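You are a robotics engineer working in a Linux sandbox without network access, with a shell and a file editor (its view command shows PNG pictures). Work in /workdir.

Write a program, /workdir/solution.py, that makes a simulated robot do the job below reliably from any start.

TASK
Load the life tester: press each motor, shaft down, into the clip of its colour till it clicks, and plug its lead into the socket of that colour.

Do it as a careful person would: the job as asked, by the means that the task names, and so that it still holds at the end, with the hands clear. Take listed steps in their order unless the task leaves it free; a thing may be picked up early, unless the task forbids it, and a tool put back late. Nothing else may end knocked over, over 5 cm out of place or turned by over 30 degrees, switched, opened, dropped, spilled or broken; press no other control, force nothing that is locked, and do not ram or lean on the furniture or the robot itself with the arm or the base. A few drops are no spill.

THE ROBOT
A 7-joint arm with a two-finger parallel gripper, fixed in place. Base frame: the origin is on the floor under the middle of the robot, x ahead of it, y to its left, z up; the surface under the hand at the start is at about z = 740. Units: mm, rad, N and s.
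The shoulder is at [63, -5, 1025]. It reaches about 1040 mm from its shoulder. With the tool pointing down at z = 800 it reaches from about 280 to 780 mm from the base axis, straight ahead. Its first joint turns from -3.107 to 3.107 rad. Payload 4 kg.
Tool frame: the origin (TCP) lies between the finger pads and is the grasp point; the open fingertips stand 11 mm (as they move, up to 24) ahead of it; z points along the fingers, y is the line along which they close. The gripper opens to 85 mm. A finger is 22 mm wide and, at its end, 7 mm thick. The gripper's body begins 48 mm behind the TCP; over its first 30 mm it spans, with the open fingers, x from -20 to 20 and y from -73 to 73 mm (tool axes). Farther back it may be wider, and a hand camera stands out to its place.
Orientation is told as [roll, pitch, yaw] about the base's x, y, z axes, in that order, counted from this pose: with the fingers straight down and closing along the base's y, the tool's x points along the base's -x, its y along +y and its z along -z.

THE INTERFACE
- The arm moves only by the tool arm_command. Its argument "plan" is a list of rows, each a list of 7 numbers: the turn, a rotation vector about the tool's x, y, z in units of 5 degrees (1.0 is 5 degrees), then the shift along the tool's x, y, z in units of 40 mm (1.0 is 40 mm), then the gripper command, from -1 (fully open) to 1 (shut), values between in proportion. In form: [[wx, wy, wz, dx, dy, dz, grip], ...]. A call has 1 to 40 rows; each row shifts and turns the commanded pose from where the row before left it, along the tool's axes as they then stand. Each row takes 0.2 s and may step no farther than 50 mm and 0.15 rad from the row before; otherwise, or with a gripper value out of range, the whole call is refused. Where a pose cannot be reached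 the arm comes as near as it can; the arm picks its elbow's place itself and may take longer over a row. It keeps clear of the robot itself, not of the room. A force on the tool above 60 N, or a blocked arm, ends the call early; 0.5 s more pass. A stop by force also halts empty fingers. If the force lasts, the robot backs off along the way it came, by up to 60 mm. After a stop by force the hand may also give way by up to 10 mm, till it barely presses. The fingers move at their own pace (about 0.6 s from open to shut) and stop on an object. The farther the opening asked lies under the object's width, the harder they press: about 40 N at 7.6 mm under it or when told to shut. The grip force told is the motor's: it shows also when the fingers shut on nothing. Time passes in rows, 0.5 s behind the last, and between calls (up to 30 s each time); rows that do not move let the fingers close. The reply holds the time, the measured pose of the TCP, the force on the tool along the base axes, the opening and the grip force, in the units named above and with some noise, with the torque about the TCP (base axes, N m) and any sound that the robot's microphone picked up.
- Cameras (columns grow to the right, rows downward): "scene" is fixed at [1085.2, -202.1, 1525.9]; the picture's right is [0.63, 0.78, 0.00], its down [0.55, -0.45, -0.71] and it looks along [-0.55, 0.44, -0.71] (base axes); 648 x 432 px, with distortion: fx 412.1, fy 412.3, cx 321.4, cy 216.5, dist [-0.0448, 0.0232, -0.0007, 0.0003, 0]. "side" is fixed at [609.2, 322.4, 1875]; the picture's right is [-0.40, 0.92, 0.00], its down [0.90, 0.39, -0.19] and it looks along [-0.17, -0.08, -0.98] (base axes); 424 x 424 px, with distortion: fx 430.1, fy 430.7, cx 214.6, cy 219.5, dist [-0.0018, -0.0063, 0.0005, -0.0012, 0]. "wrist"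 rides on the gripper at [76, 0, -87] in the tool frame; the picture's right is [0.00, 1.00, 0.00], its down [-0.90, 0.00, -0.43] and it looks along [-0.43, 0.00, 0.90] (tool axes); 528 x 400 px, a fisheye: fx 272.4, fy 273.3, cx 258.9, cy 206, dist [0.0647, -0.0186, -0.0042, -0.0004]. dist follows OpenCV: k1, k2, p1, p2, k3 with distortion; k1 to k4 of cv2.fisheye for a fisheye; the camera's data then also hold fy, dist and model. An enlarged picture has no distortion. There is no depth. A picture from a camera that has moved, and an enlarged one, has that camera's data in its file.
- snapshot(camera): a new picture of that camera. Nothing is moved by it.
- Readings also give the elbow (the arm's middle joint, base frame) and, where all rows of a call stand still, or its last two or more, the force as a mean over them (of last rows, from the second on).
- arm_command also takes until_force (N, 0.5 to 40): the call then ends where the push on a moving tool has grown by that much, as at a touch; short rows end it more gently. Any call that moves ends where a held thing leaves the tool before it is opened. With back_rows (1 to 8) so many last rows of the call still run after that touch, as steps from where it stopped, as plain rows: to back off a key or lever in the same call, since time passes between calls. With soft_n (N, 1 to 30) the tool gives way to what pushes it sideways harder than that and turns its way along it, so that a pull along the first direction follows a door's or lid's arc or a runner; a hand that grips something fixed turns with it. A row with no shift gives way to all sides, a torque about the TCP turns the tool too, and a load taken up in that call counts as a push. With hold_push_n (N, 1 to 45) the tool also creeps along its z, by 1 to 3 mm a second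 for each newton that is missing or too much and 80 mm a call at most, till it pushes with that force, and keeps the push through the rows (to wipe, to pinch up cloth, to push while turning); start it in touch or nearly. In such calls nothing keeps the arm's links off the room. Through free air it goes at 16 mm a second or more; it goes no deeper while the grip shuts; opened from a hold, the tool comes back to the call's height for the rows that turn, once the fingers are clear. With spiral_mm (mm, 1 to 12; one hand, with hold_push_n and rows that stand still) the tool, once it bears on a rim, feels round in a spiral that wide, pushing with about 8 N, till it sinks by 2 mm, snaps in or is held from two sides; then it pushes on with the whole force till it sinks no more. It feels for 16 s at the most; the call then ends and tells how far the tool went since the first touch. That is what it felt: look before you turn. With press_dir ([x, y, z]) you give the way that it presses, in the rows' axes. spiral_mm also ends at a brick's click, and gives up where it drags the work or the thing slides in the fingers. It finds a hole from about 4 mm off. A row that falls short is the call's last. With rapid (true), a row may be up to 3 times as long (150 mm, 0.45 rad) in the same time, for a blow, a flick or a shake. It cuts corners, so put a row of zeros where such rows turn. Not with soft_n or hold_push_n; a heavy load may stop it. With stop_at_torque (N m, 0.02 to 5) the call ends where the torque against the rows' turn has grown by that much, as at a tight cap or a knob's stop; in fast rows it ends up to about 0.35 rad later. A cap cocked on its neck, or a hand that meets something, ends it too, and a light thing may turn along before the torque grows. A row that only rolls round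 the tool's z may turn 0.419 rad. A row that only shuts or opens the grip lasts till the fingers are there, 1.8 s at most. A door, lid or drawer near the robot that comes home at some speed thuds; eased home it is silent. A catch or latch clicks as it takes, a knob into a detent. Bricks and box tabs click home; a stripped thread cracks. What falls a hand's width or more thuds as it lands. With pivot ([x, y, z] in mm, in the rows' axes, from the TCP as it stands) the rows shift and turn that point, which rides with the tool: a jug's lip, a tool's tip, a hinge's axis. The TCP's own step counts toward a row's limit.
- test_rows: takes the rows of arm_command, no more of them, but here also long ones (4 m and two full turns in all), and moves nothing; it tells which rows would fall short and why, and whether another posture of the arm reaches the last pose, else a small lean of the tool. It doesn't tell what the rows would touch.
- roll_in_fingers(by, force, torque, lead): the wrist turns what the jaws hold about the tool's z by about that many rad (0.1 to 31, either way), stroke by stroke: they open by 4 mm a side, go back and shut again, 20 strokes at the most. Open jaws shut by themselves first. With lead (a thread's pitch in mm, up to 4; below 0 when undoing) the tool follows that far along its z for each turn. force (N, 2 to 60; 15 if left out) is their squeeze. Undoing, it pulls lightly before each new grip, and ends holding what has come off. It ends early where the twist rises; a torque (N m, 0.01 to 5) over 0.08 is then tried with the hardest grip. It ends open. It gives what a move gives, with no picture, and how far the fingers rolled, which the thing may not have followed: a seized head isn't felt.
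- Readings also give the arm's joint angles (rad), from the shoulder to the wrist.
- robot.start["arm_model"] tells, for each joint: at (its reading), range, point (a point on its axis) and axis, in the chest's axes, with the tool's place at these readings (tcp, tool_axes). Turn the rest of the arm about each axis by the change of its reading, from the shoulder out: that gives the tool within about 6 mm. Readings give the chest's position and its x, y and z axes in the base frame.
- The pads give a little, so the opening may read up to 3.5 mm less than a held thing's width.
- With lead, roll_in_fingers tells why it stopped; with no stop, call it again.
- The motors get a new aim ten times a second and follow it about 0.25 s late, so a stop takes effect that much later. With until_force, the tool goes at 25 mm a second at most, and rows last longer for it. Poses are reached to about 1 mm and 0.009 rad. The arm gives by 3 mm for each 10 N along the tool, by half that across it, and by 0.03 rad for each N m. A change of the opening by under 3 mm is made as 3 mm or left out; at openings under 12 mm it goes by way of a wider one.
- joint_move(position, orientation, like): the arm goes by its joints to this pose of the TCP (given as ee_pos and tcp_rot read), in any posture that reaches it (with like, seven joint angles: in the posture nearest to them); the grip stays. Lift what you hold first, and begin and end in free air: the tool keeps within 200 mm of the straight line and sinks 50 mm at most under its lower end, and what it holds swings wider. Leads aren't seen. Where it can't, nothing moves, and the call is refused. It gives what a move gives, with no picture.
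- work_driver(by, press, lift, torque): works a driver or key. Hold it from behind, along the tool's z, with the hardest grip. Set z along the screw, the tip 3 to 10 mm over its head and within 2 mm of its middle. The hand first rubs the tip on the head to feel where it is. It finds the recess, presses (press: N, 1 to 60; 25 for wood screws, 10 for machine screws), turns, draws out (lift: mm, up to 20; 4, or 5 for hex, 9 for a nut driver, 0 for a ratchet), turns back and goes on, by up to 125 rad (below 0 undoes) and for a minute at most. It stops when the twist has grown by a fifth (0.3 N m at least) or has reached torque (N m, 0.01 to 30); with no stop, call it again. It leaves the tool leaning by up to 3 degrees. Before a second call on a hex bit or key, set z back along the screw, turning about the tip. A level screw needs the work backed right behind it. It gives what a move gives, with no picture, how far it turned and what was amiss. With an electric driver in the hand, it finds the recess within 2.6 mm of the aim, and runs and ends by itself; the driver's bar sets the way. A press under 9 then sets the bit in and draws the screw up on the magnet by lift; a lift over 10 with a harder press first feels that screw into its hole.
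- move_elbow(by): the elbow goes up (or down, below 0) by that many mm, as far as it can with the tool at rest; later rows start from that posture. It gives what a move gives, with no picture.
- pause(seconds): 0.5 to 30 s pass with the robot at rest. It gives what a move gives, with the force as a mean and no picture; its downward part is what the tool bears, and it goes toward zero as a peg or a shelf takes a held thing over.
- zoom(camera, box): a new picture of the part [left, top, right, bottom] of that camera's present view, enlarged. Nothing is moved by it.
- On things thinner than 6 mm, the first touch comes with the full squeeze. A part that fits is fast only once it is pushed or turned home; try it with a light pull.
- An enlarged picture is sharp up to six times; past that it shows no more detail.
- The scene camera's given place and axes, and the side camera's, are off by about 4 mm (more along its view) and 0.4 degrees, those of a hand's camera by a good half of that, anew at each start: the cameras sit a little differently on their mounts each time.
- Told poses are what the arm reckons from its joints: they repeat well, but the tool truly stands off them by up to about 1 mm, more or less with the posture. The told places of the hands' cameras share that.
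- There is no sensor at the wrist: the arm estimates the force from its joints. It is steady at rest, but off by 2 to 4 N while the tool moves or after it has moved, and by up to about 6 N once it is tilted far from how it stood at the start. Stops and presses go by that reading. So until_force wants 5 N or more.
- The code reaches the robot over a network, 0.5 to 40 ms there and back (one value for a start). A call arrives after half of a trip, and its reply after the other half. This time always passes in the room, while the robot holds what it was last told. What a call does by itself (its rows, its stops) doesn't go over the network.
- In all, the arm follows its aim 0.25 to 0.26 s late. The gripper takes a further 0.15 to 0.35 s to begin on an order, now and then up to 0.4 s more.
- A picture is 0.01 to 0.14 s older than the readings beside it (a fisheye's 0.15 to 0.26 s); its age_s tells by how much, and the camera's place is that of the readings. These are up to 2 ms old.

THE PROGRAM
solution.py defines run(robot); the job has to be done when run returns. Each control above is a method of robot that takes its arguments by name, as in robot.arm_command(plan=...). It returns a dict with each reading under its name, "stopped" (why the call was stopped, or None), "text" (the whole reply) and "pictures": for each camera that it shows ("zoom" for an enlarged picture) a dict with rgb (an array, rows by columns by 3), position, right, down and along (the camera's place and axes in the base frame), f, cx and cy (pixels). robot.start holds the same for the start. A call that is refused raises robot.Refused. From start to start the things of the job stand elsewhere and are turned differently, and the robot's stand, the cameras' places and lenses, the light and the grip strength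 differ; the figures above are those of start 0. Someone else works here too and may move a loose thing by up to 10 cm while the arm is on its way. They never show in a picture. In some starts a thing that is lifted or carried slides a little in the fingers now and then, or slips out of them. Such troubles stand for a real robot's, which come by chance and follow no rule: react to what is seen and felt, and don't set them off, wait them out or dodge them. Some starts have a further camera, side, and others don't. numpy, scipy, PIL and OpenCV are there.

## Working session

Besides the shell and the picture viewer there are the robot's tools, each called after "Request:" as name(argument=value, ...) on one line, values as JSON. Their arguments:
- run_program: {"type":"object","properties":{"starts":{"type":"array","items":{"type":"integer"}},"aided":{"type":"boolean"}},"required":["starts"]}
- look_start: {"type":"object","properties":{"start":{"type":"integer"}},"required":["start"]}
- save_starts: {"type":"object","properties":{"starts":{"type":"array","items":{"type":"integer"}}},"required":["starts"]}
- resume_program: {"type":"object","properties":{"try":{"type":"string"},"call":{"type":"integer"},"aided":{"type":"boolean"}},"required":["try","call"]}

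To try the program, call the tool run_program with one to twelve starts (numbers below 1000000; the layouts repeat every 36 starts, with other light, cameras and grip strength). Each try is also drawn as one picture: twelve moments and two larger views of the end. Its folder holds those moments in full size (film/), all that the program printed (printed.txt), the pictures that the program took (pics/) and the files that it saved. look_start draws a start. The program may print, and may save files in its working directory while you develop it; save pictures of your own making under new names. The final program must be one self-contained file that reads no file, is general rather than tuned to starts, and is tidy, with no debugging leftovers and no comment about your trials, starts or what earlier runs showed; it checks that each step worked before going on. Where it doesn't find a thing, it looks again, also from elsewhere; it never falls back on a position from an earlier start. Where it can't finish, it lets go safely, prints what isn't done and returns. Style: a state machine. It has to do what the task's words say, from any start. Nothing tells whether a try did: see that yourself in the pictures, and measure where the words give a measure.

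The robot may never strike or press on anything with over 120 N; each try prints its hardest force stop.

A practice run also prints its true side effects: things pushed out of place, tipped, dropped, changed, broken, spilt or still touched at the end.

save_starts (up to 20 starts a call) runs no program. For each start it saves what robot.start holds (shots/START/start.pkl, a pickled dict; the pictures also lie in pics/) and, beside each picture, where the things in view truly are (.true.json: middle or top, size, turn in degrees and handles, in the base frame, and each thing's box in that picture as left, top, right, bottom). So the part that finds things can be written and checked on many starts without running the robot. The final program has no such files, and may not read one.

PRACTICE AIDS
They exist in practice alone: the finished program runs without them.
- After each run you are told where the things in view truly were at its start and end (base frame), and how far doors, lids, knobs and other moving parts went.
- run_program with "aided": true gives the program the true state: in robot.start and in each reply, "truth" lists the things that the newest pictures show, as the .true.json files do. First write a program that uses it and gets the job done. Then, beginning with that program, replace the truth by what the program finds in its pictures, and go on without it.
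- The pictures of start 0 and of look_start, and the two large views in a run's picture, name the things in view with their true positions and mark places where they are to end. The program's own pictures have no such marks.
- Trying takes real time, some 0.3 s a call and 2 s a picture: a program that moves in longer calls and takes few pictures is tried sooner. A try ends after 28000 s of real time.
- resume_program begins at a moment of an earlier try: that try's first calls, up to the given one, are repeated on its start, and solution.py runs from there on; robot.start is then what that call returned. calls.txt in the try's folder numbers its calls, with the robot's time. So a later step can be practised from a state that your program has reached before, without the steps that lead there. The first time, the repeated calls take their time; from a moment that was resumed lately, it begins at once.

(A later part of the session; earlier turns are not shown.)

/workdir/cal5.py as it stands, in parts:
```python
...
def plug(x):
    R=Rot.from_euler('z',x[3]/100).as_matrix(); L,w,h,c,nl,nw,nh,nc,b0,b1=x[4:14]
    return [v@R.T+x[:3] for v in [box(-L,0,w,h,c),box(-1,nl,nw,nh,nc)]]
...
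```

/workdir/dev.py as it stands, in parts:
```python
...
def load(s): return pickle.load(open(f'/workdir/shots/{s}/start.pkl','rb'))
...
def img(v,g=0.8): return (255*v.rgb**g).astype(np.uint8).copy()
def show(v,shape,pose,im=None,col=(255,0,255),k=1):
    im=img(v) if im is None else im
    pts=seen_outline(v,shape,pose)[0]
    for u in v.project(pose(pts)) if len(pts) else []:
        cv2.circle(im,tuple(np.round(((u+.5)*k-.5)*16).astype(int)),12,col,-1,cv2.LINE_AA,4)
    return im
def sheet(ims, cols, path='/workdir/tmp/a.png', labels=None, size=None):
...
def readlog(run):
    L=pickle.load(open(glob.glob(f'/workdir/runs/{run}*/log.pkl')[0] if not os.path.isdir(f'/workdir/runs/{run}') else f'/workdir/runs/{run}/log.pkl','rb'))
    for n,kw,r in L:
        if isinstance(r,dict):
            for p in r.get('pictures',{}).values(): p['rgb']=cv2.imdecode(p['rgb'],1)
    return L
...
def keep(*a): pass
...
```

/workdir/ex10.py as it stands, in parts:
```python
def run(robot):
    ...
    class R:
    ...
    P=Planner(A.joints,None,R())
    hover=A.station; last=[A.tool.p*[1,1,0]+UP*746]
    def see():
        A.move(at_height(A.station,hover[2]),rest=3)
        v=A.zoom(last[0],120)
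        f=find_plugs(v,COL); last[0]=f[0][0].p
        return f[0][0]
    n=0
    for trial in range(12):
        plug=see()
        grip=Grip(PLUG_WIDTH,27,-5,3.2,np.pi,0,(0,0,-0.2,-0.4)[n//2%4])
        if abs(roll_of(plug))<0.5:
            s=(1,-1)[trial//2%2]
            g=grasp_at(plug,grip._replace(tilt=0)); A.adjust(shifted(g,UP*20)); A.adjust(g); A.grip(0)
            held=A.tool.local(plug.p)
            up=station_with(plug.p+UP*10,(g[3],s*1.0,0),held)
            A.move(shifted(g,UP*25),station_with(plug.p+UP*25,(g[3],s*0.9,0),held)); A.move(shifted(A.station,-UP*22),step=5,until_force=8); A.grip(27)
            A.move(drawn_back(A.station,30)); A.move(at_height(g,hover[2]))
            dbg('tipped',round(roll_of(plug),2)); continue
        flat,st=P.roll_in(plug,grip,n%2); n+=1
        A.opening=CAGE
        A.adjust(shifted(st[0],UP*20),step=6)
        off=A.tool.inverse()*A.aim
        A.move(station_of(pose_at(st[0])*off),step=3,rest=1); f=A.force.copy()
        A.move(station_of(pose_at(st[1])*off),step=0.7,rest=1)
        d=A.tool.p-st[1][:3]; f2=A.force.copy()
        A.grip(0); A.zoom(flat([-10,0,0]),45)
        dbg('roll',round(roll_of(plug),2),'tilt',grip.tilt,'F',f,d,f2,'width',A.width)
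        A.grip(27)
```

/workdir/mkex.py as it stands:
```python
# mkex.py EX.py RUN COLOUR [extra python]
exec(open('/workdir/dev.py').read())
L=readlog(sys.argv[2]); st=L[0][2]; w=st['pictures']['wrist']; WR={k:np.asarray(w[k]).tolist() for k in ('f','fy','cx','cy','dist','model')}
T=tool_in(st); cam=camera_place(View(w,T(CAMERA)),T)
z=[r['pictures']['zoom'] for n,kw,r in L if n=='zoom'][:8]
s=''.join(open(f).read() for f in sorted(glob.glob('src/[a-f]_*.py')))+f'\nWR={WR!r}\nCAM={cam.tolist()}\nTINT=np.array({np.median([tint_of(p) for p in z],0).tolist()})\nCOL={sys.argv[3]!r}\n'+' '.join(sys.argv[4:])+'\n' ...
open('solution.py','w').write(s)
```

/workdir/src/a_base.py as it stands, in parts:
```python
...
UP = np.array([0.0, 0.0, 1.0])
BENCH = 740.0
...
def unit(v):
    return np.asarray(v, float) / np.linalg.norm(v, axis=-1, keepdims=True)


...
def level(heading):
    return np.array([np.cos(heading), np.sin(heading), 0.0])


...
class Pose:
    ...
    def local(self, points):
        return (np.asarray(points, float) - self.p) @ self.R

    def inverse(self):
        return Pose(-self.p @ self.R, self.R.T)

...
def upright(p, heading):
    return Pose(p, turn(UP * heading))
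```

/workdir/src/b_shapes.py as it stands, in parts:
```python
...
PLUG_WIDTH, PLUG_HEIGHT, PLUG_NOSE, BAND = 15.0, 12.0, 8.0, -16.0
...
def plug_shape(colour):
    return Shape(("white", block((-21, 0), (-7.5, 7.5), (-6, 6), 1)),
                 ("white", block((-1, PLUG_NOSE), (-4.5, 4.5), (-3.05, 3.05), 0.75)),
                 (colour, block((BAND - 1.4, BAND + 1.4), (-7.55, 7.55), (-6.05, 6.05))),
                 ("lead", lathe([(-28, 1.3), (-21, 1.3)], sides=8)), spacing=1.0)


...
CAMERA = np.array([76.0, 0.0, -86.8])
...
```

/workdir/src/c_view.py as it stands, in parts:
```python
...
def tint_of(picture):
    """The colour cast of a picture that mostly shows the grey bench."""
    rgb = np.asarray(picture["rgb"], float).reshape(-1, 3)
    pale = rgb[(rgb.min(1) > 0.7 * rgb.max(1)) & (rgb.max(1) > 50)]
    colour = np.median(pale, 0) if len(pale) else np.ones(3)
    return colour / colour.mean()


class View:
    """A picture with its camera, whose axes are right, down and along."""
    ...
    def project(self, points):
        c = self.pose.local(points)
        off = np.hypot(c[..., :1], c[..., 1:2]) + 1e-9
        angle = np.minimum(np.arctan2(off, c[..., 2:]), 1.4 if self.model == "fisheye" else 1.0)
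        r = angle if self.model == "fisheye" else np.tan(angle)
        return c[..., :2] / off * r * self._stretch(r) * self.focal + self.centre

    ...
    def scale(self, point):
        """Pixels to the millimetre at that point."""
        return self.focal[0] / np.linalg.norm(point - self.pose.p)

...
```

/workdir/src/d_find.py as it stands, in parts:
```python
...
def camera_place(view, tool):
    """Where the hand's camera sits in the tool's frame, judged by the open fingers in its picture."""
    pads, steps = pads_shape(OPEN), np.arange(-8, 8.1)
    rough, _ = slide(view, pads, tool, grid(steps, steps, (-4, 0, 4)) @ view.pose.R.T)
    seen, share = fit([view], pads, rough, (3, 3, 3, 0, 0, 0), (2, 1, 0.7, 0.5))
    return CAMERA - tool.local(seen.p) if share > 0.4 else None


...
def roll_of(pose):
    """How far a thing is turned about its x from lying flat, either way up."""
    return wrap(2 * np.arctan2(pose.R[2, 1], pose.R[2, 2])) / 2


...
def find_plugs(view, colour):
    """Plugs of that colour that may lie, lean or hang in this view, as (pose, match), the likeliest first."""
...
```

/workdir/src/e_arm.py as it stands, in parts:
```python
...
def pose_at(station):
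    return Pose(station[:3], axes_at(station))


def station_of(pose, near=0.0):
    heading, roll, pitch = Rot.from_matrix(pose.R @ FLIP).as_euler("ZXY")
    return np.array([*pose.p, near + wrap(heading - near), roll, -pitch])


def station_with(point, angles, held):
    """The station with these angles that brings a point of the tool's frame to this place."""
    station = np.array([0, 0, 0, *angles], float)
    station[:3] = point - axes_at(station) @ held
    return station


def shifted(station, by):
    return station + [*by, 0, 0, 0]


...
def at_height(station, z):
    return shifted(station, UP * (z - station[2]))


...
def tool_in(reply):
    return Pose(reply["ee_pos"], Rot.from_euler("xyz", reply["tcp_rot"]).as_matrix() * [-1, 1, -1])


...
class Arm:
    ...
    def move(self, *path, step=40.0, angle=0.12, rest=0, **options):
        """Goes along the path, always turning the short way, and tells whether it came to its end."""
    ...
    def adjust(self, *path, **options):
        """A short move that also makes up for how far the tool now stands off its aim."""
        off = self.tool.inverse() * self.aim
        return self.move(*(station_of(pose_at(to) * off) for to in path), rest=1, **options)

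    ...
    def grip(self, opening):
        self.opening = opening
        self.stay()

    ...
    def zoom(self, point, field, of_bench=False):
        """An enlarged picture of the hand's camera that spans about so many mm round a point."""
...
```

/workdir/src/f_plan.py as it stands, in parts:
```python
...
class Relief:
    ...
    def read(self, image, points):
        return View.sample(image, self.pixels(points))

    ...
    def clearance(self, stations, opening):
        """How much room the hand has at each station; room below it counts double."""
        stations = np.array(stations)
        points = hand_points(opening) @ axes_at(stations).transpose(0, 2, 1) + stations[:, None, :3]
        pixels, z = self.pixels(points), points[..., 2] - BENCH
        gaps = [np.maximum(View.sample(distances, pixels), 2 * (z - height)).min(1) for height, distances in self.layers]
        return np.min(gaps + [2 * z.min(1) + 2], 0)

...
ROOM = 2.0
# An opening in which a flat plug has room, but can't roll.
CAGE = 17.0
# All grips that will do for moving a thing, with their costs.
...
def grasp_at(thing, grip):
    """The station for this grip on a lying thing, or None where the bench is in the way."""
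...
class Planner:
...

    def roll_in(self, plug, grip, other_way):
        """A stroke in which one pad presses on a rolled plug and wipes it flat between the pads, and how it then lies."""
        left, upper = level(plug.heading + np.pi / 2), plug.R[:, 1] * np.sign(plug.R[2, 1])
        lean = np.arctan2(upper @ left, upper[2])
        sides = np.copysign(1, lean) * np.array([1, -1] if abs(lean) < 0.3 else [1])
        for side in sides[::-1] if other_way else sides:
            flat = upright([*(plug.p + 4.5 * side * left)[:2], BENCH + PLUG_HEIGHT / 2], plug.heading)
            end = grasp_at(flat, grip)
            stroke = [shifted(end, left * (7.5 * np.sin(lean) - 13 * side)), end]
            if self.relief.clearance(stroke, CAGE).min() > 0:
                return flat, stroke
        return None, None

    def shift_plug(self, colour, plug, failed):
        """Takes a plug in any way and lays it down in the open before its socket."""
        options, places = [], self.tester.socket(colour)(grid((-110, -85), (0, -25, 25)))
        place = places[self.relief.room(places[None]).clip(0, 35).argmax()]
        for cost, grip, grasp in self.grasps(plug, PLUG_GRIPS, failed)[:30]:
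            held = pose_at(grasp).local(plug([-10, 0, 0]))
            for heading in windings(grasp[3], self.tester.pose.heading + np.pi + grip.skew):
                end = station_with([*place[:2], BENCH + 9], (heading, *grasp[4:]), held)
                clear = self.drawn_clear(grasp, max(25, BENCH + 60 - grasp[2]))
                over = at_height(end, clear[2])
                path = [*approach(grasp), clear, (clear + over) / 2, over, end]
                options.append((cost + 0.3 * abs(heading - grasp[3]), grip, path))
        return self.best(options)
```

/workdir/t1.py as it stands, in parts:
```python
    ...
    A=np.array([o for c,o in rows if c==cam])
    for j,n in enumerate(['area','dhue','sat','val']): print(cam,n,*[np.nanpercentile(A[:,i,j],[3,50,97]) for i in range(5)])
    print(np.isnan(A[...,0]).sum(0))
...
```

View /workdir/tmp/a.png

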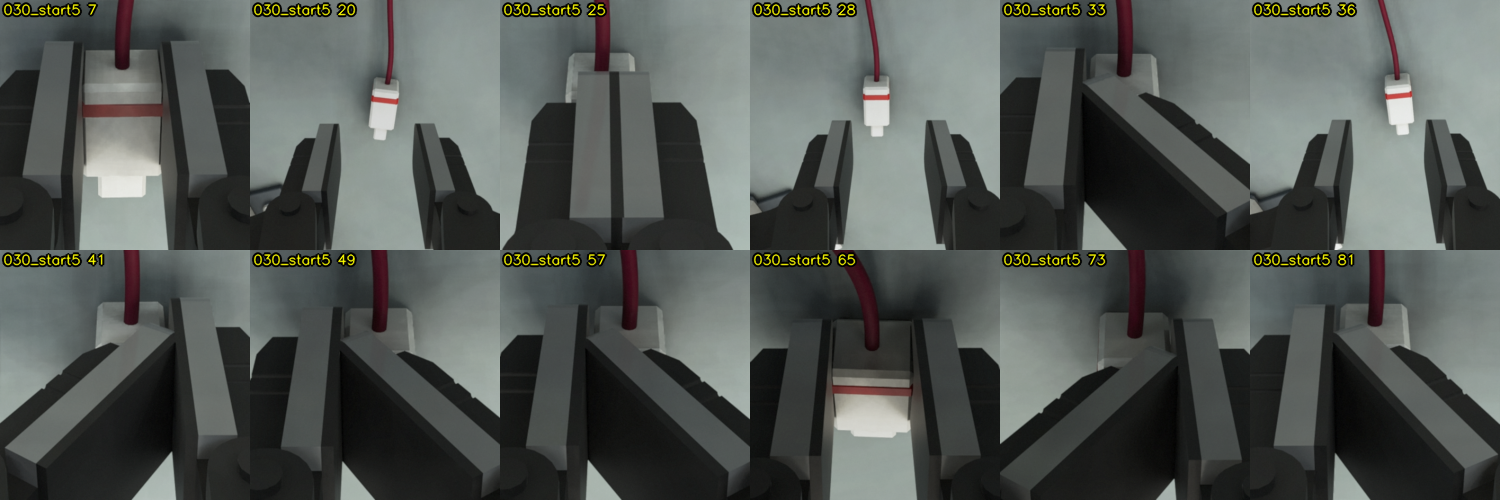

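```bash
cd /workdir && python - <<'E'
s=open('ex10.py').read()
a=s.index("        A.move(station_of(pose_at(st[0])*off),step=3"); b=s.index("        A.grip(0); A.zoom")
s=s[:a]+'''        way=unit((st[1]-st[0])[:3]); zf=st[0][2]; to=shifted(st[0],UP*8); tr=[]
        for _ in range(14):
            A.move(station_of(pose_at(to)*off),step=3,rest=1)
            lag=A.tool.p[2]-to[2]; tr.append((round((to-st[0])[:3]@way,1),round(A.tool.p[2]-zf,1)))
            if A.tool.p[2]<zf+1.2: break
            to=at_height(shifted(to,way*1.5*(lag>1.5)),max(A.tool.p[2]-4,zf))
        f=' '.join(f'{a}:{b}' for a,b in tr); d=''; f2=A.force.copy()
'''+s[b:]
open('ex10.py','w').write(s)
E
python mkex.py ex10.py 028_start5 red
```

```text
(no output)
```

Request:
resume_program(try="028_start5", call=74)

```text
start 5: the program ran to its end; ended at 385 s after 178 calls; force stops 0; side effects: none; picture: runs/031_start5/film.png
truly, at the start (base frame, mm): motor lead middle [445.0, 115.0, 744.0]; red test motor middle [421.0, 9.0, 752.0], turned -41.0 degrees; red-banded plug middle [518.0, 177.0, 746.0], turned -67.0 degrees; motor lead middle [564.0, -406.0, 745.0]; yellow test motor middle [518.0, -471.0, 752.0], turned -138.0 degrees; yellow-banded plug middle [632.0, -322.0, 746.0], turned -93.0 degrees; motor lead middle [444.0, 281.0, 762.0]; green test motor middle [423.0, 364.0, 754.0], turned 148.0 degrees; green-banded plug middle [413.0, 165.0, 748.0], turned -87.0 degrees; motor lead middle [573.0, -422.0, 744.0]; blue test motor middle [518.0, -418.0, 752.0], turned 15.0 degrees; blue-banded plug middle [687.0, -414.0, 746.0], turned -60.0 degrees; motor lead middle [569.0, 331.0, 745.0]; orange test motor middle [519.0, 330.0, 752.0], turned -10.0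 degrees; orange-banded plug middle [687.0, 337.0, 746.0], turned -77.0 degrees; motor lead middle [563.0, -362.0, 744.0]
truly, at the end (base frame, mm): motor lead middle [588.0, 73.0, 788.0]; red test motor middle [650.0, 105.0, 810.0], turned 17.0 degrees; red-banded plug middle [487.0, 78.0, 747.0], turned 76.0 degrees; motor lead middle [564.0, -406.0, 745.0]; yellow test motor middle [518.0, -471.0, 752.0], turned -138.0 degrees; yellow-banded plug middle [632.0, -322.0, 746.0], turned -93.0 degrees; motor lead middle [444.0, 281.0, 762.0]; green test motor middle [423.0, 364.0, 754.0], turned 148.0 degrees; green-banded plug middle [413.0, 165.0, 748.0], turned -87.0 degrees; motor lead middle [573.0, -422.0, 744.0]; blue test motor middle [518.0, -418.0, 752.0], turned 15.0 degrees; blue-banded plug middle [687.0, -414.0, 746.0], turned -60.0 degrees; motor lead middle [569.0, 331.0, 745.0]; orange test motor middle [519.0, 330.0, 752.0], turned -10.0 degrees; orange-banded plug middle [687.0, 337.0, 746.0], turned -77.0 degrees; motor lead middle [563.0, -362.0, 744.0]
calls 179 setbacks []
```

```bash
cd /workdir && cat runs/031_start5/log.txt | cut -c1-210
```

```text
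[16] roll -1.57 tilt 0 F 0.0:12.0 1.5:11.6 3.0:11.5 4.5:11.6 6.0:11.5 7.5:10.9 9.0:10.8 10.5:10.7 12.0:7.1 12.0:3.7 12.0:0.6  [-1.   0.3  2.3] width 15.6
[27] tipped -0.22
[40]   ! stopped in row 2: the held thing left the tool (=)
[44] roll 1.57 tilt 0 F 0.0:12.1 1.5:11.8 3.0:11.6 4.5:10.9 6.0:10.2 7.5:9.7 9.0:10.2 10.5:10.2 12.0:10.2 13.5:7.6 13.5:2.0 13.5:-1.3  [-0.7 -0.1  1.5] width 12.0
[58]   ! stopped in row 2: the held thing left the tool (=)
[62] roll 1.57 tilt 0 F 0.0:12.0 1.5:12.0 3.0:11.6 4.5:11.4 6.0:11.0 7.5:10.4 9.0:9.7 10.5:10.2 12.0:10.4 13.5:11.2 15.0:5.9 15.0:1.1  [ 1.3 -0.7  1.1] width 12.0
[82] roll 1.57 tilt 0 F 0.0:11.8 1.5:11.6 3.0:11.5 4.5:11.0 6.0:10.5 7.5:10.0 9.0:10.5 10.5:9.8 12.0:9.6 13.5:9.0 15.0:6.6 16.5:6.2 18.0:6.1 19.5:6.0  [-2.3 -3.6 11.4] width 0.0
[91] roll -0.67 tilt -0.2 F 0.0:8.3 0.0:4.6 0.0:0.8  [-0.3 -0.9  3.1] width 12.0
[108] roll -1.57 tilt -0.2 F 0.0:12.0 1.5:12.0 3.0:12.0 4.5:12.1 6.0:11.9 7.5:11.6 9.0:10.9 10.5:7.3 10.5:5.6 12.0:2.0 12.0:0.1  [-1.3 -1.2  1.7] width 12.0
[125] roll 1.57 tilt -0.4 F 0.0:12.1 1.5:12.0 3.0:11.8 4.5:11.3 6.0:11.1 7.5:10.3 9.0:9.9 10.5:12.1 12.0:8.0 12.0:4.1 12.0:0.2  [-1.5 -1.7  2.6] width 12.0
[142] roll 1.57 tilt -0.4 F 0.0:12.4 1.5:12.1 3.0:11.9 4.5:11.4 6.0:11.1 7.5:10.5 9.0:9.8 10.5:11.7 12.0:7.8 12.0:4.0 12.0:0.5  [-1.4 -2.   2.4] width 15.2
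[150]   ! stopped in row 5: the force on the tool changed by as much as was asked; the commanded pose now lies on the row's line, as far along as the tool got
[153] tipped -0.16
[167] roll -1.42 tilt 0 F 0.0:11.7 1.5:11.5 3.0:11.2 4.5:10.6 6.0:10.0 7.5:10.5 9.0:7.1 9.0:3.1 9.0:-0.2  [-0.5  0.7  2.2] width 15.2
[178] tipped -0.12
```

```bash
cd /workdir && python - <<'E'
s=open('ex10.py').read()
s=s.replace("            if A.tool.p[2]<zf+1.2: break\n","            if n in (2,3,4) and (to-st[0])[:3]@way>2: A.zoom(flat([-10,0,0]),45); keep(n,tr[-1])\n            if A.tool.p[2]<zf+1.2: break\n").replace("range(12)","range(5)")
open('ex11.py','w').write(s)
E
python mkex.py ex11.py 028_start5 red
```

```text
(no output)
```

Request:
resume_program(try="028_start5", call=74)

```text
start 5: the program ran to its end; ended at 261 s after 96 calls; force stops 0; side effects: none; picture: runs/032_start5/film.png
truly, at the start (base frame, mm): motor lead middle [445.0, 115.0, 744.0]; red test motor middle [421.0, 9.0, 752.0], turned -41.0 degrees; red-banded plug middle [518.0, 177.0, 746.0], turned -67.0 degrees; motor lead middle [564.0, -406.0, 745.0]; yellow test motor middle [518.0, -471.0, 752.0], turned -138.0 degrees; yellow-banded plug middle [632.0, -322.0, 746.0], turned -93.0 degrees; motor lead middle [444.0, 281.0, 762.0]; green test motor middle [423.0, 364.0, 754.0], turned 148.0 degrees; green-banded plug middle [413.0, 165.0, 748.0], turned -87.0 degrees; motor lead middle [573.0, -422.0, 744.0]; blue test motor middle [518.0, -418.0, 752.0], turned 15.0 degrees; blue-banded plug middle [687.0, -414.0, 746.0], turned -60.0 degrees; motor lead middle [569.0, 331.0, 745.0]; orange test motor middle [519.0, 330.0, 752.0], turned -10.0 degrees; orange-banded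 plug middle [687.0, 337.0, 746.0], turned -77.0 degrees; motor lead middle [563.0, -362.0, 744.0]
truly, at the end (base frame, mm): motor lead middle [589.0, 80.0, 784.0]; red test motor middle [650.0, 105.0, 810.0], turned 17.0 degrees; red-banded plug middle [487.0, 82.0, 747.0], turned 112.0 degrees; motor lead middle [564.0, -406.0, 745.0]; yellow test motor middle [518.0, -471.0, 752.0], turned -138.0 degrees; yellow-banded plug middle [632.0, -322.0, 746.0], turned -93.0 degrees; motor lead middle [444.0, 281.0, 762.0]; green test motor middle [423.0, 364.0, 754.0], turned 148.0 degrees; green-banded plug middle [413.0, 165.0, 748.0], turned -87.0 degrees; motor lead middle [573.0, -422.0, 744.0]; blue test motor middle [518.0, -418.0, 752.0], turned 15.0 degrees; blue-banded plug middle [687.0, -414.0, 746.0], turned -60.0 degrees; motor lead middle [569.0, 331.0, 745.0]; orange test motor middle [519.0, 330.0, 752.0], turned -10.0 degrees; orange-banded plug middle [687.0, 337.0, 746.0], turned -77.0 degrees; motor lead middle [563.0, -362.0, 744.0]
calls 97 setbacks []
```

```bash
cd /workdir && cat runs/032_start5/log.txt | cut -c1-210; cat > strip.py <<'E'
exec(open('/workdir/dev.py').read())
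L=readlog(sys.argv[1]); K=pickle.load(open(glob.glob(f'runs/{sys.argv[1]}*/keep.pkl')[0],'rb'))
ims=[];labs=[]
for n in sorted({k[1] for k in K}):
    ks=[k for k in K if k[1]==n][:10]
    for k in ks:
        im=L[k[0]][2]['pictures']['zoom']['rgb']; ims.append((255*(im/255)**.8).astype(np.uint8)); labs.append(str(k[2]))
    ims+=[ims[-1]*0]*(10-len(ks)); labs+=['']*(10-len(ks))
sheet(ims,10,labels=labs,size=170)
E
python strip.py 032_start5
```

```text
[18] roll -1.57 tilt 0 F 0.0:12.0 1.5:11.5 3.0:11.4 4.5:10.9 6.0:10.4 7.5:9.8 9.0:10.5 10.5:10.6 12.0:10.2 13.5:9.8 15.0:6.0 15.0:2.3 15.0:0.5  [-0.3 -0.6  2.1] width 12.0
[44] roll 1.57 tilt 0 F 0.0:12.1 1.5:11.8 3.0:11.5 4.5:11.2 6.0:10.5 7.5:9.9 9.0:10.4 10.5:10.6 12.0:6.5 12.0:2.7 12.0:-0.1  [-0.7  0.1  2.8] width 15.2
[52]   ! stopped in row 5: the force on the tool changed by as much as was asked; the commanded pose now lies on the row's line, as far along as the tool got
[55] tipped -0.27
[63] roll -0.97 tilt 0 F 0.0:7.8 0.0:4.5 0.0:0.8  [-1.  -0.9  3. ] width 12.0
[95] roll -1.57 tilt 0 F 0.0:12.3 1.5:12.0 3.0:11.7 4.5:11.3 6.0:10.9 7.5:10.3 9.0:9.7 10.5:9.8 12.0:10.0 13.5:10.0 15.0:9.9 16.5:9.9 18.0:7.4 18.0:3.2  [-1.2  1.3  1. ] width 12.0
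```

View /workdir/tmp/a.png

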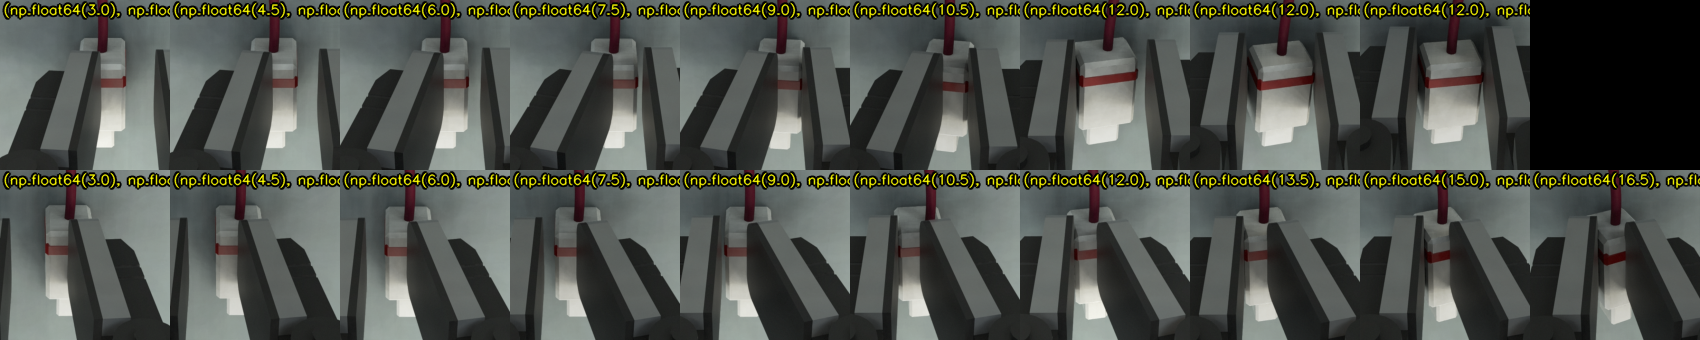

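```bash
cd /workdir && python - <<'E'
s=open('src/f_plan.py').read()
a=s.index("    def roll_in("); b=s.index("    def shift_plug(")
s=s[:a]+'''    def roll_in(self, plug, grip, other_way):
        """A stroke in which the upper pad of a leaning hand wipes a rolled plug flat between the pads, and how it then lies."""
        left, upper = level(plug.heading + np.pi / 2), plug.R[:, 1] * np.sign(plug.R[2, 1])
        tipped = np.arctan2(upper @ left, upper[2])
        sides = np.copysign(1, tipped) * np.array([1, -1] if abs(tipped) < 0.3 else [1])
        for lean, side in product((0.45, 0.25, 0), sides[::-1] if other_way else sides):
            way, foot = side * left, plug.p * [1, 1, 0] + UP * BENCH
            first = 3 + 5 * np.sin(side * tipped)
            length = 10.5 - 8 * np.sin(side * tipped)
            flat = upright(foot + way * (first + length - CAGE / 2) + UP * PLUG_HEIGHT / 2, plug.heading)
            end = grasp_at(flat, grip)
            edge = pose_at(end).local(foot + way * (first + length) + UP * 3 + flat.R[:, 0] * (grip.along - 10))
            stroke = [station_with(foot + way * (first + x * length) + UP * z + flat.R[:, 0] * (grip.along - 10),
                                   end[3:] + [0, -side * lean * share, 0], edge)
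                      for x, z, share in ((0, 30, 1), (0, 12.5, 1), (0.65, 12.3, 1), (0.95, 8.5, 0.55), (1, 3, 0))]
            if self.relief.clearance(stroke, CAGE).min() > 0:
                return flat, stroke
        return None, None

'''+s[b:]
open('src/f_plan.py','w').write(s)
s=open('ex10.py').read()
a=s.index("        A.adjust(shifted(st[0],UP*20),step=6)"); b=s.index("        A.grip(0); A.zoom")
s=s[:a]+'''        A.adjust(st[0],step=6)
        if n in (1,2,3):
            off=A.tool.inverse()*A.aim
            for k,to in enumerate([st[1],*np.linspace(st[1],st[2],4)[1:],*np.linspace(st[2],st[3],3)[1:],*np.linspace(st[3],st[4],3)[1:]]):
                A.move(station_of(pose_at(to)*off),step=2,angle=0.04,rest=1); A.zoom(flat([-10,0,0]),45); keep(n,f'{k} {A.tool.p[2]-to[2]:.1f} {A.force[2]:.0f}')
        else: A.adjust(*st[1:],step=2,angle=0.04,until_force=22)
        f=''; d=A.tool.p-st[-1][:3]; f2=A.force.copy()
'''+s[b:]
s=s.replace("range(12)","range(18)").replace("(0,0,-0.2,-0.4)[n//2%4]","(0,0,0,-0.2,-0.4)[n//2%5]")
open('ex10.py','w').write(s)
E
python mkex.py ex10.py 028_start5 red
```

```text
(no output)
```

Request:
resume_program(try="028_start5", call=74)

```text
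start 5: the program ran to its end; ended at 444 s after 198 calls; force stops 0; side effects: none; picture: runs/033_start5/film.png
truly, at the start (base frame, mm): motor lead middle [445.0, 115.0, 744.0]; red test motor middle [421.0, 9.0, 752.0], turned -41.0 degrees; red-banded plug middle [518.0, 177.0, 746.0], turned -67.0 degrees; motor lead middle [564.0, -406.0, 745.0]; yellow test motor middle [518.0, -471.0, 752.0], turned -138.0 degrees; yellow-banded plug middle [632.0, -322.0, 746.0], turned -93.0 degrees; motor lead middle [444.0, 281.0, 762.0]; green test motor middle [423.0, 364.0, 754.0], turned 148.0 degrees; green-banded plug middle [413.0, 165.0, 748.0], turned -87.0 degrees; motor lead middle [573.0, -422.0, 744.0]; blue test motor middle [518.0, -418.0, 752.0], turned 15.0 degrees; blue-banded plug middle [687.0, -414.0, 746.0], turned -60.0 degrees; motor lead middle [569.0, 331.0, 745.0]; orange test motor middle [519.0, 330.0, 752.0], turned -10.0 degrees; orange-banded plug middle [687.0, 337.0, 746.0], turned -77.0 degrees; motor lead middle [563.0, -362.0, 744.0]
truly, at the end (base frame, mm): motor lead middle [588.0, 87.0, 784.0]; red test motor middle [650.0, 105.0, 810.0], turned 17.0 degrees; red-banded plug middle [490.0, 108.0, 748.0], turned 63.0 degrees; motor lead middle [564.0, -406.0, 745.0]; yellow test motor middle [518.0, -471.0, 752.0], turned -138.0 degrees; yellow-banded plug middle [632.0, -322.0, 746.0], turned -93.0 degrees; motor lead middle [444.0, 281.0, 762.0]; green test motor middle [423.0, 364.0, 754.0], turned 148.0 degrees; green-banded plug middle [413.0, 165.0, 748.0], turned -87.0 degrees; motor lead middle [573.0, -422.0, 744.0]; blue test motor middle [518.0, -418.0, 752.0], turned 15.0 degrees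; blue-banded plug middle [687.0, -414.0, 746.0], turned -60.0 degrees; motor lead middle [569.0, 331.0, 745.0]; orange test motor middle [519.0, 330.0, 752.0], turned -10.0 degrees; orange-banded plug middle [687.0, 337.0, 746.0], turned -77.0 degrees; motor lead middle [563.0, -362.0, 744.0]
calls 199 setbacks []
```

```bash
cd /workdir && grep -v '!' runs/033_start5/log.txt | cut -c1-210; python strip.py 033_start5
```

```text
[21] roll -1.57 tilt 0 F  [-0.2 -0.   0. ] [-0.6 -1.2  1.7] width 15.2
[32] tipped -0.21
[53] roll 1.57 tilt 0 F  [ 0.2 -0.9  0.5] [-0.2  0.6  2.2] width 15.2
[64] tipped -0.15
[74] tipped -0.04
[95] roll -1.37 tilt 0 F  [1.5 1.6 5.7] [-2.6  0.9 13.3] width 7.6
[106] tipped -0.06
[116] tipped -0.02
[126] tipped -0.01
[132] roll -0.71 tilt 0 F  [-0.6 -0.   0. ] [-1.6  0.1  0.9] width 12.0
[139] roll -1.57 tilt 0 F  [ 0.7 -0.  -0.3] [ 0.  -0.4  2.2] width 14.8
[150] tipped -0.11
[160] tipped -0.03
[166] roll -1.21 tilt 0 F  [ 0.1 -1.2  0.2] [-1.  -0.5  0.2] width 12.0
[173] roll 1.57 tilt -0.2 F  [ 0.1  0.2 -0. ] [-1.7 -0.8  0.5] width 15.6
[180] roll -1.57 tilt -0.2 F  [-0.   0.8  0.5] [ 0.2 -1.6  1.8] width 15.6
[187] roll -1.57 tilt -0.4 F  [-1.3  0.2  0.1] [-1.5 -2.3  1.8] width 14.8
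[198] tipped -0.23
```

View /workdir/tmp/a.png

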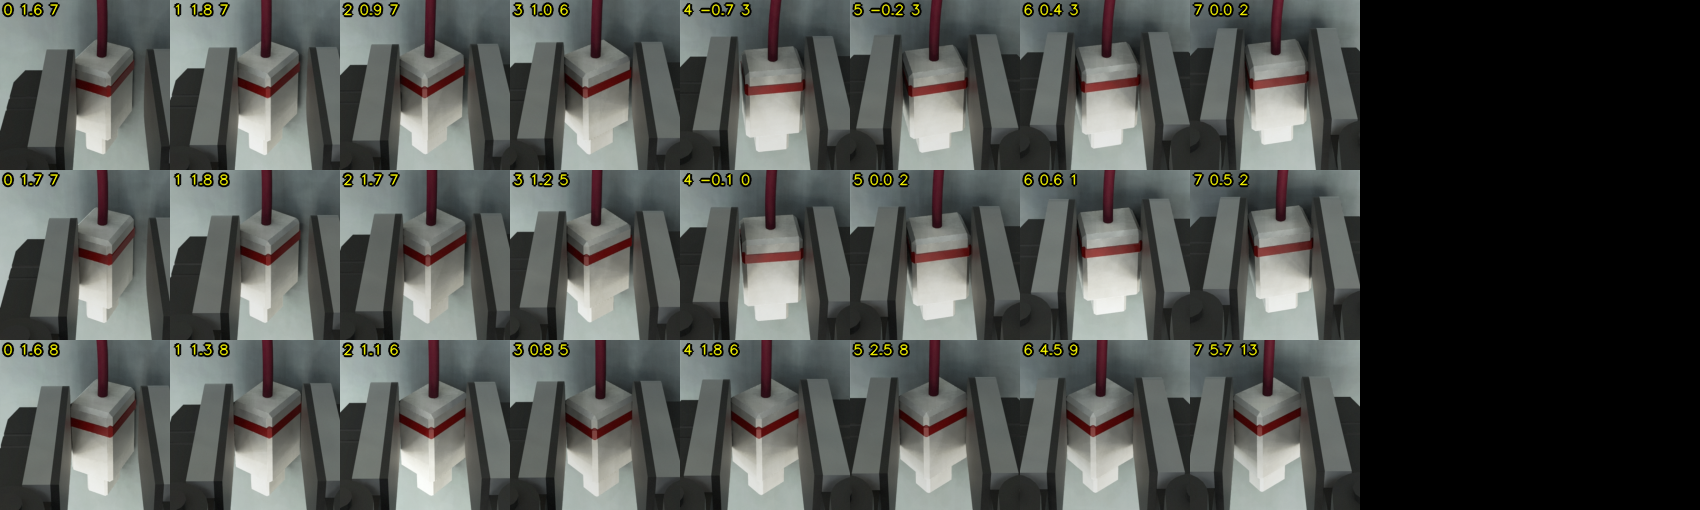

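```bash
cd /workdir && cat > t18.py <<'E'
exec(open('/workdir/dev.py').read())
L0=readlog('028_start5'); st=L0[0][2]; T=tool_in(st); cam=camera_place(View(st['pictures']['wrist'],T(CAMERA)),T)
L=readlog(sys.argv[1]); ims=[];labs=[]
for k in map(int,sys.argv[2:]):
    while L[k][0]!='zoom': k+=1
    j=k
    while 'ee_pos' not in L[j][2]: j-=1
    T=tool_in(L[j][2]); p=L[k][2]['pictures']['zoom']; v=View(p,T(cam),T,L[j][2]['width'],tint_of(p))
    f=find_plugs(v,'red'); im=img(v)
    if f:
        q=f[0][0]; im=show(v,plug_shape('red'),q); u=v.project(q([-8,0,0])).astype(int); r=int(22*v.scale(q.p))
        im=cv2.copyMakeBorder(im,r,r,r,r,0)[u[1]:u[1]+2*r,u[0]:u[0]+2*r]
        print(k,q.p,round(roll_of(q),2),round(-q.R[2,0],2),round(f[0][1],2))
    ims.append(im); labs.append(k)
sheet(ims,6,labels=labs,size=270)
E
python t18.py 033_start5 75 127 132 161 166
```

```text
76 [481.83  90.09 748.49] -1.37 -0.0 0.85
128 [485.6   92.25 749.7 ] -0.71 0.03 0.96
162 [484.88  92.55 748.91] -1.21 -0.0 0.95
```

View /workdir/tmp/a.png

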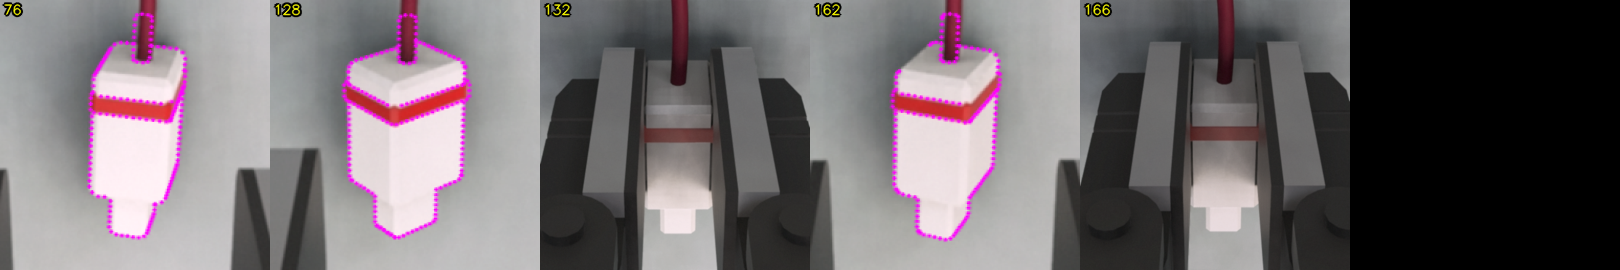

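```bash
cd /workdir && python - <<'E'
s=open('src/f_plan.py').read()
a=s.index("    def roll_in("); b=s.index("    def shift_plug(")
s=s[:a]+'''    def roll_in(self, plug, grip, other_way):
        """How to get a rolled plug flat between the pads: how it then lies, and the stations for that.

        The upper pad of a leaning hand comes down on it and tips it over its edge; then the hand rights itself round it.
        """
        left, upper = level(plug.heading + np.pi / 2), plug.R[:, 1] * np.sign(plug.R[2, 1])
        slant = np.arctan2(upper @ left, upper[2])
        sides = np.copysign(1, slant) * np.array([1, -1] if abs(slant) < 0.3 else [1])
        for lean, side in product((0.42, 0.25), sides[::-1] if other_way else sides):
            way, tipped = side * left, side * slant
            pivot = plug.p * [1, 1, 0] + UP * BENCH + way * (5.3 * np.cos(tipped) - 7.2 * np.sin(tipped))
            flat = upright(pivot - 1.5 * way + UP * PLUG_HEIGHT / 2, plug.heading)
            end = grasp_at(flat, grip)
            edge = pose_at(end).local(pivot + way * (WIDE_CAGE / 2 - 1.5) + UP * 3)
            first, last = (15.2 * np.sin(angle - 0.25) for angle in (tipped, max(tipped, 1.07 - lean)))
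            stroke = [station_with(pivot + way * x + UP * z, end[3:] - [0, side * lean, 0], edge)
                      for x, z in ((first, 32), (first, 12.7 - 0.15 * abs(first)), (last, 11.7))] + [end]
            if self.relief.clearance(stroke, WIDE_CAGE).min() > 0:
                return flat, stroke
        return None, None

'''+s[b:]
s=s.replace('''# An opening in which a flat plug has room, but can't roll.
CAGE = 17.0''','''# An opening in which a flat plug has room but can't roll, and one in which it just can.
CAGE, WIDE_CAGE = 16.8, 20.2''')
open('src/f_plan.py','w').write(s)
s=open('ex10.py').read()
a=s.index("        A.opening=CAGE"); b=s.index("        f=''; d=")
s=s[:a]+'''        A.opening=WIDE_CAGE
        A.adjust(st[0],step=6)
        off=A.tool.inverse()*A.aim; st=[station_of(pose_at(to)*off) for to in st]
        def pic(k):
            if abs(roll_of(plug))<1.45: A.zoom(flat([-10,0,0]),45); keep(n,f'{roll_of(plug):.2f} {k} {A.force[2]:.0f}')
        pic('over')
        A.move(st[1],step=2,rest=1); pic('on')
        A.move(st[2],step=1.5,rest=1); pic('tipped')
        A.grip(CAGE); pic('caged')
        A.move(st[3],step=1.5,angle=0.06,rest=1); pic('down')
'''+s[b:]
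s=s.replace("range(18)","range(30)")
open('ex10.py','w').write(s)
E
python mkex.py ex10.py 028_start5 red
```

```text
(no output)
```

Request:
resume_program(try="028_start5", call=74)

```text
start 5: the program ran to its end; ended at 634 s after 315 calls; force stops 0; side effects: none; picture: runs/034_start5/film.png
truly, at the start (base frame, mm): motor lead middle [445.0, 115.0, 744.0]; red test motor middle [421.0, 9.0, 752.0], turned -41.0 degrees; red-banded plug middle [518.0, 177.0, 746.0], turned -67.0 degrees; motor lead middle [564.0, -406.0, 745.0]; yellow test motor middle [518.0, -471.0, 752.0], turned -138.0 degrees; yellow-banded plug middle [632.0, -322.0, 746.0], turned -93.0 degrees; motor lead middle [444.0, 281.0, 762.0]; green test motor middle [423.0, 364.0, 754.0], turned 148.0 degrees; green-banded plug middle [413.0, 165.0, 748.0], turned -87.0 degrees; motor lead middle [573.0, -422.0, 744.0]; blue test motor middle [518.0, -418.0, 752.0], turned 15.0 degrees; blue-banded plug middle [687.0, -414.0, 746.0], turned -60.0 degrees; motor lead middle [569.0, 331.0, 745.0]; orange test motor middle [519.0, 330.0, 752.0], turned -10.0 degrees; orange-banded plug middle [687.0, 337.0, 746.0], turned -77.0 degrees; motor lead middle [563.0, -362.0, 744.0]
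truly, at the end (base frame, mm): motor lead middle [589.0, 77.0, 787.0]; red test motor middle [650.0, 105.0, 810.0], turned 17.0 degrees; red-banded plug middle [490.0, 91.0, 747.0], turned 69.0 degrees; motor lead middle [564.0, -406.0, 745.0]; yellow test motor middle [518.0, -471.0, 752.0], turned -138.0 degrees; yellow-banded plug middle [632.0, -322.0, 746.0], turned -93.0 degrees; motor lead middle [444.0, 281.0, 762.0]; green test motor middle [423.0, 364.0, 754.0], turned 148.0 degrees; green-banded plug middle [413.0, 165.0, 748.0], turned -87.0 degrees; motor lead middle [573.0, -422.0, 744.0]; blue test motor middle [518.0, -418.0, 752.0], turned 15.0 degrees; blue-banded plug middle [687.0, -414.0, 746.0], turned -60.0 degrees; motor lead middle [569.0, 331.0, 745.0]; orange test motor middle [519.0, 330.0, 752.0], turned -10.0 degrees; orange-banded plug middle [687.0, 337.0, 746.0], turned -77.0 degrees; motor lead middle [563.0, -362.0, 744.0]
calls 316 setbacks []
```

```bash
cd /workdir && grep -v -E '!|tipped' runs/034_start5/log.txt | cut -c1-210; sed -i 's/\[:10\]/[:5]/; s/(10-len/(5-len/g' strip.py; python strip.py 034_start5
```

```text
[9] roll -1.57 tilt 0 F  [-0.1 -0.6 -0.3] [-0.4 -0.4  2.5] width 15.6
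[29] roll -1.51 tilt 0 F  [ 1.3 -0.1 -0.2] [-2.2 -0.6  1.7] width 15.2
[39] roll 1.56 tilt 0 F  [ 0.3 -0.3 -0.8] [-1.2  0.1  0.2] width 14.8
[49] roll 1.5 tilt 0 F  [-0.2 -0.  -1.1] [-1.2  0.   0.6] width 15.2
[69] roll 1.57 tilt 0 F  [-0.4  0.3  0.4] [-0.9 -0.2  1.8] width 15.2
[79] roll 1.57 tilt 0 F  [-0.7 -0.3 -0.3] [-0.5  0.4  1.6] width 14.8
[99] roll 1.57 tilt -0.2 F  [-0.   1.3  0.5] [-1.4  0.1  0. ] width 15.2
[109] roll 1.55 tilt -0.2 F  [-0.1  0.7  0.8] [ 0.4 -0.5  1.9] width 15.2
[134] roll -1.35 tilt -0.4 F  [0.8 1.4 1.7] [-1.4 -1.4  1.4] width 15.2
[154] roll 1.57 tilt -0.4 F  [-0.1  0.4  1.8] [-2.  -1.   0.7] width 15.2
[184] roll 1.57 tilt 0 F  [0.  0.7 1.1] [-2.1  0.5  2.4] width 15.2
[194] roll 1.56 tilt 0 F  [0.2 1.8 2.4] [-0.2 -1.1  1.4] width 15.6
[219] roll -1.36 tilt 0 F  [1.8 4.1 7.2] [-1.9  1.5 12.4] width 14.8
[239] roll 1.57 tilt 0 F  [0.5 1.8 2. ] [-0.7 -0.2  1.5] width 14.8
[269] roll -1.5 tilt 0 F  [0.3 1.  3.9] [-0.8 -0.2  1.5] width 15.6
[314] roll -0.78 tilt 0 F  [0.8 1.5 4.7] [-0.8 -1.2  0.6] width 15.2
```

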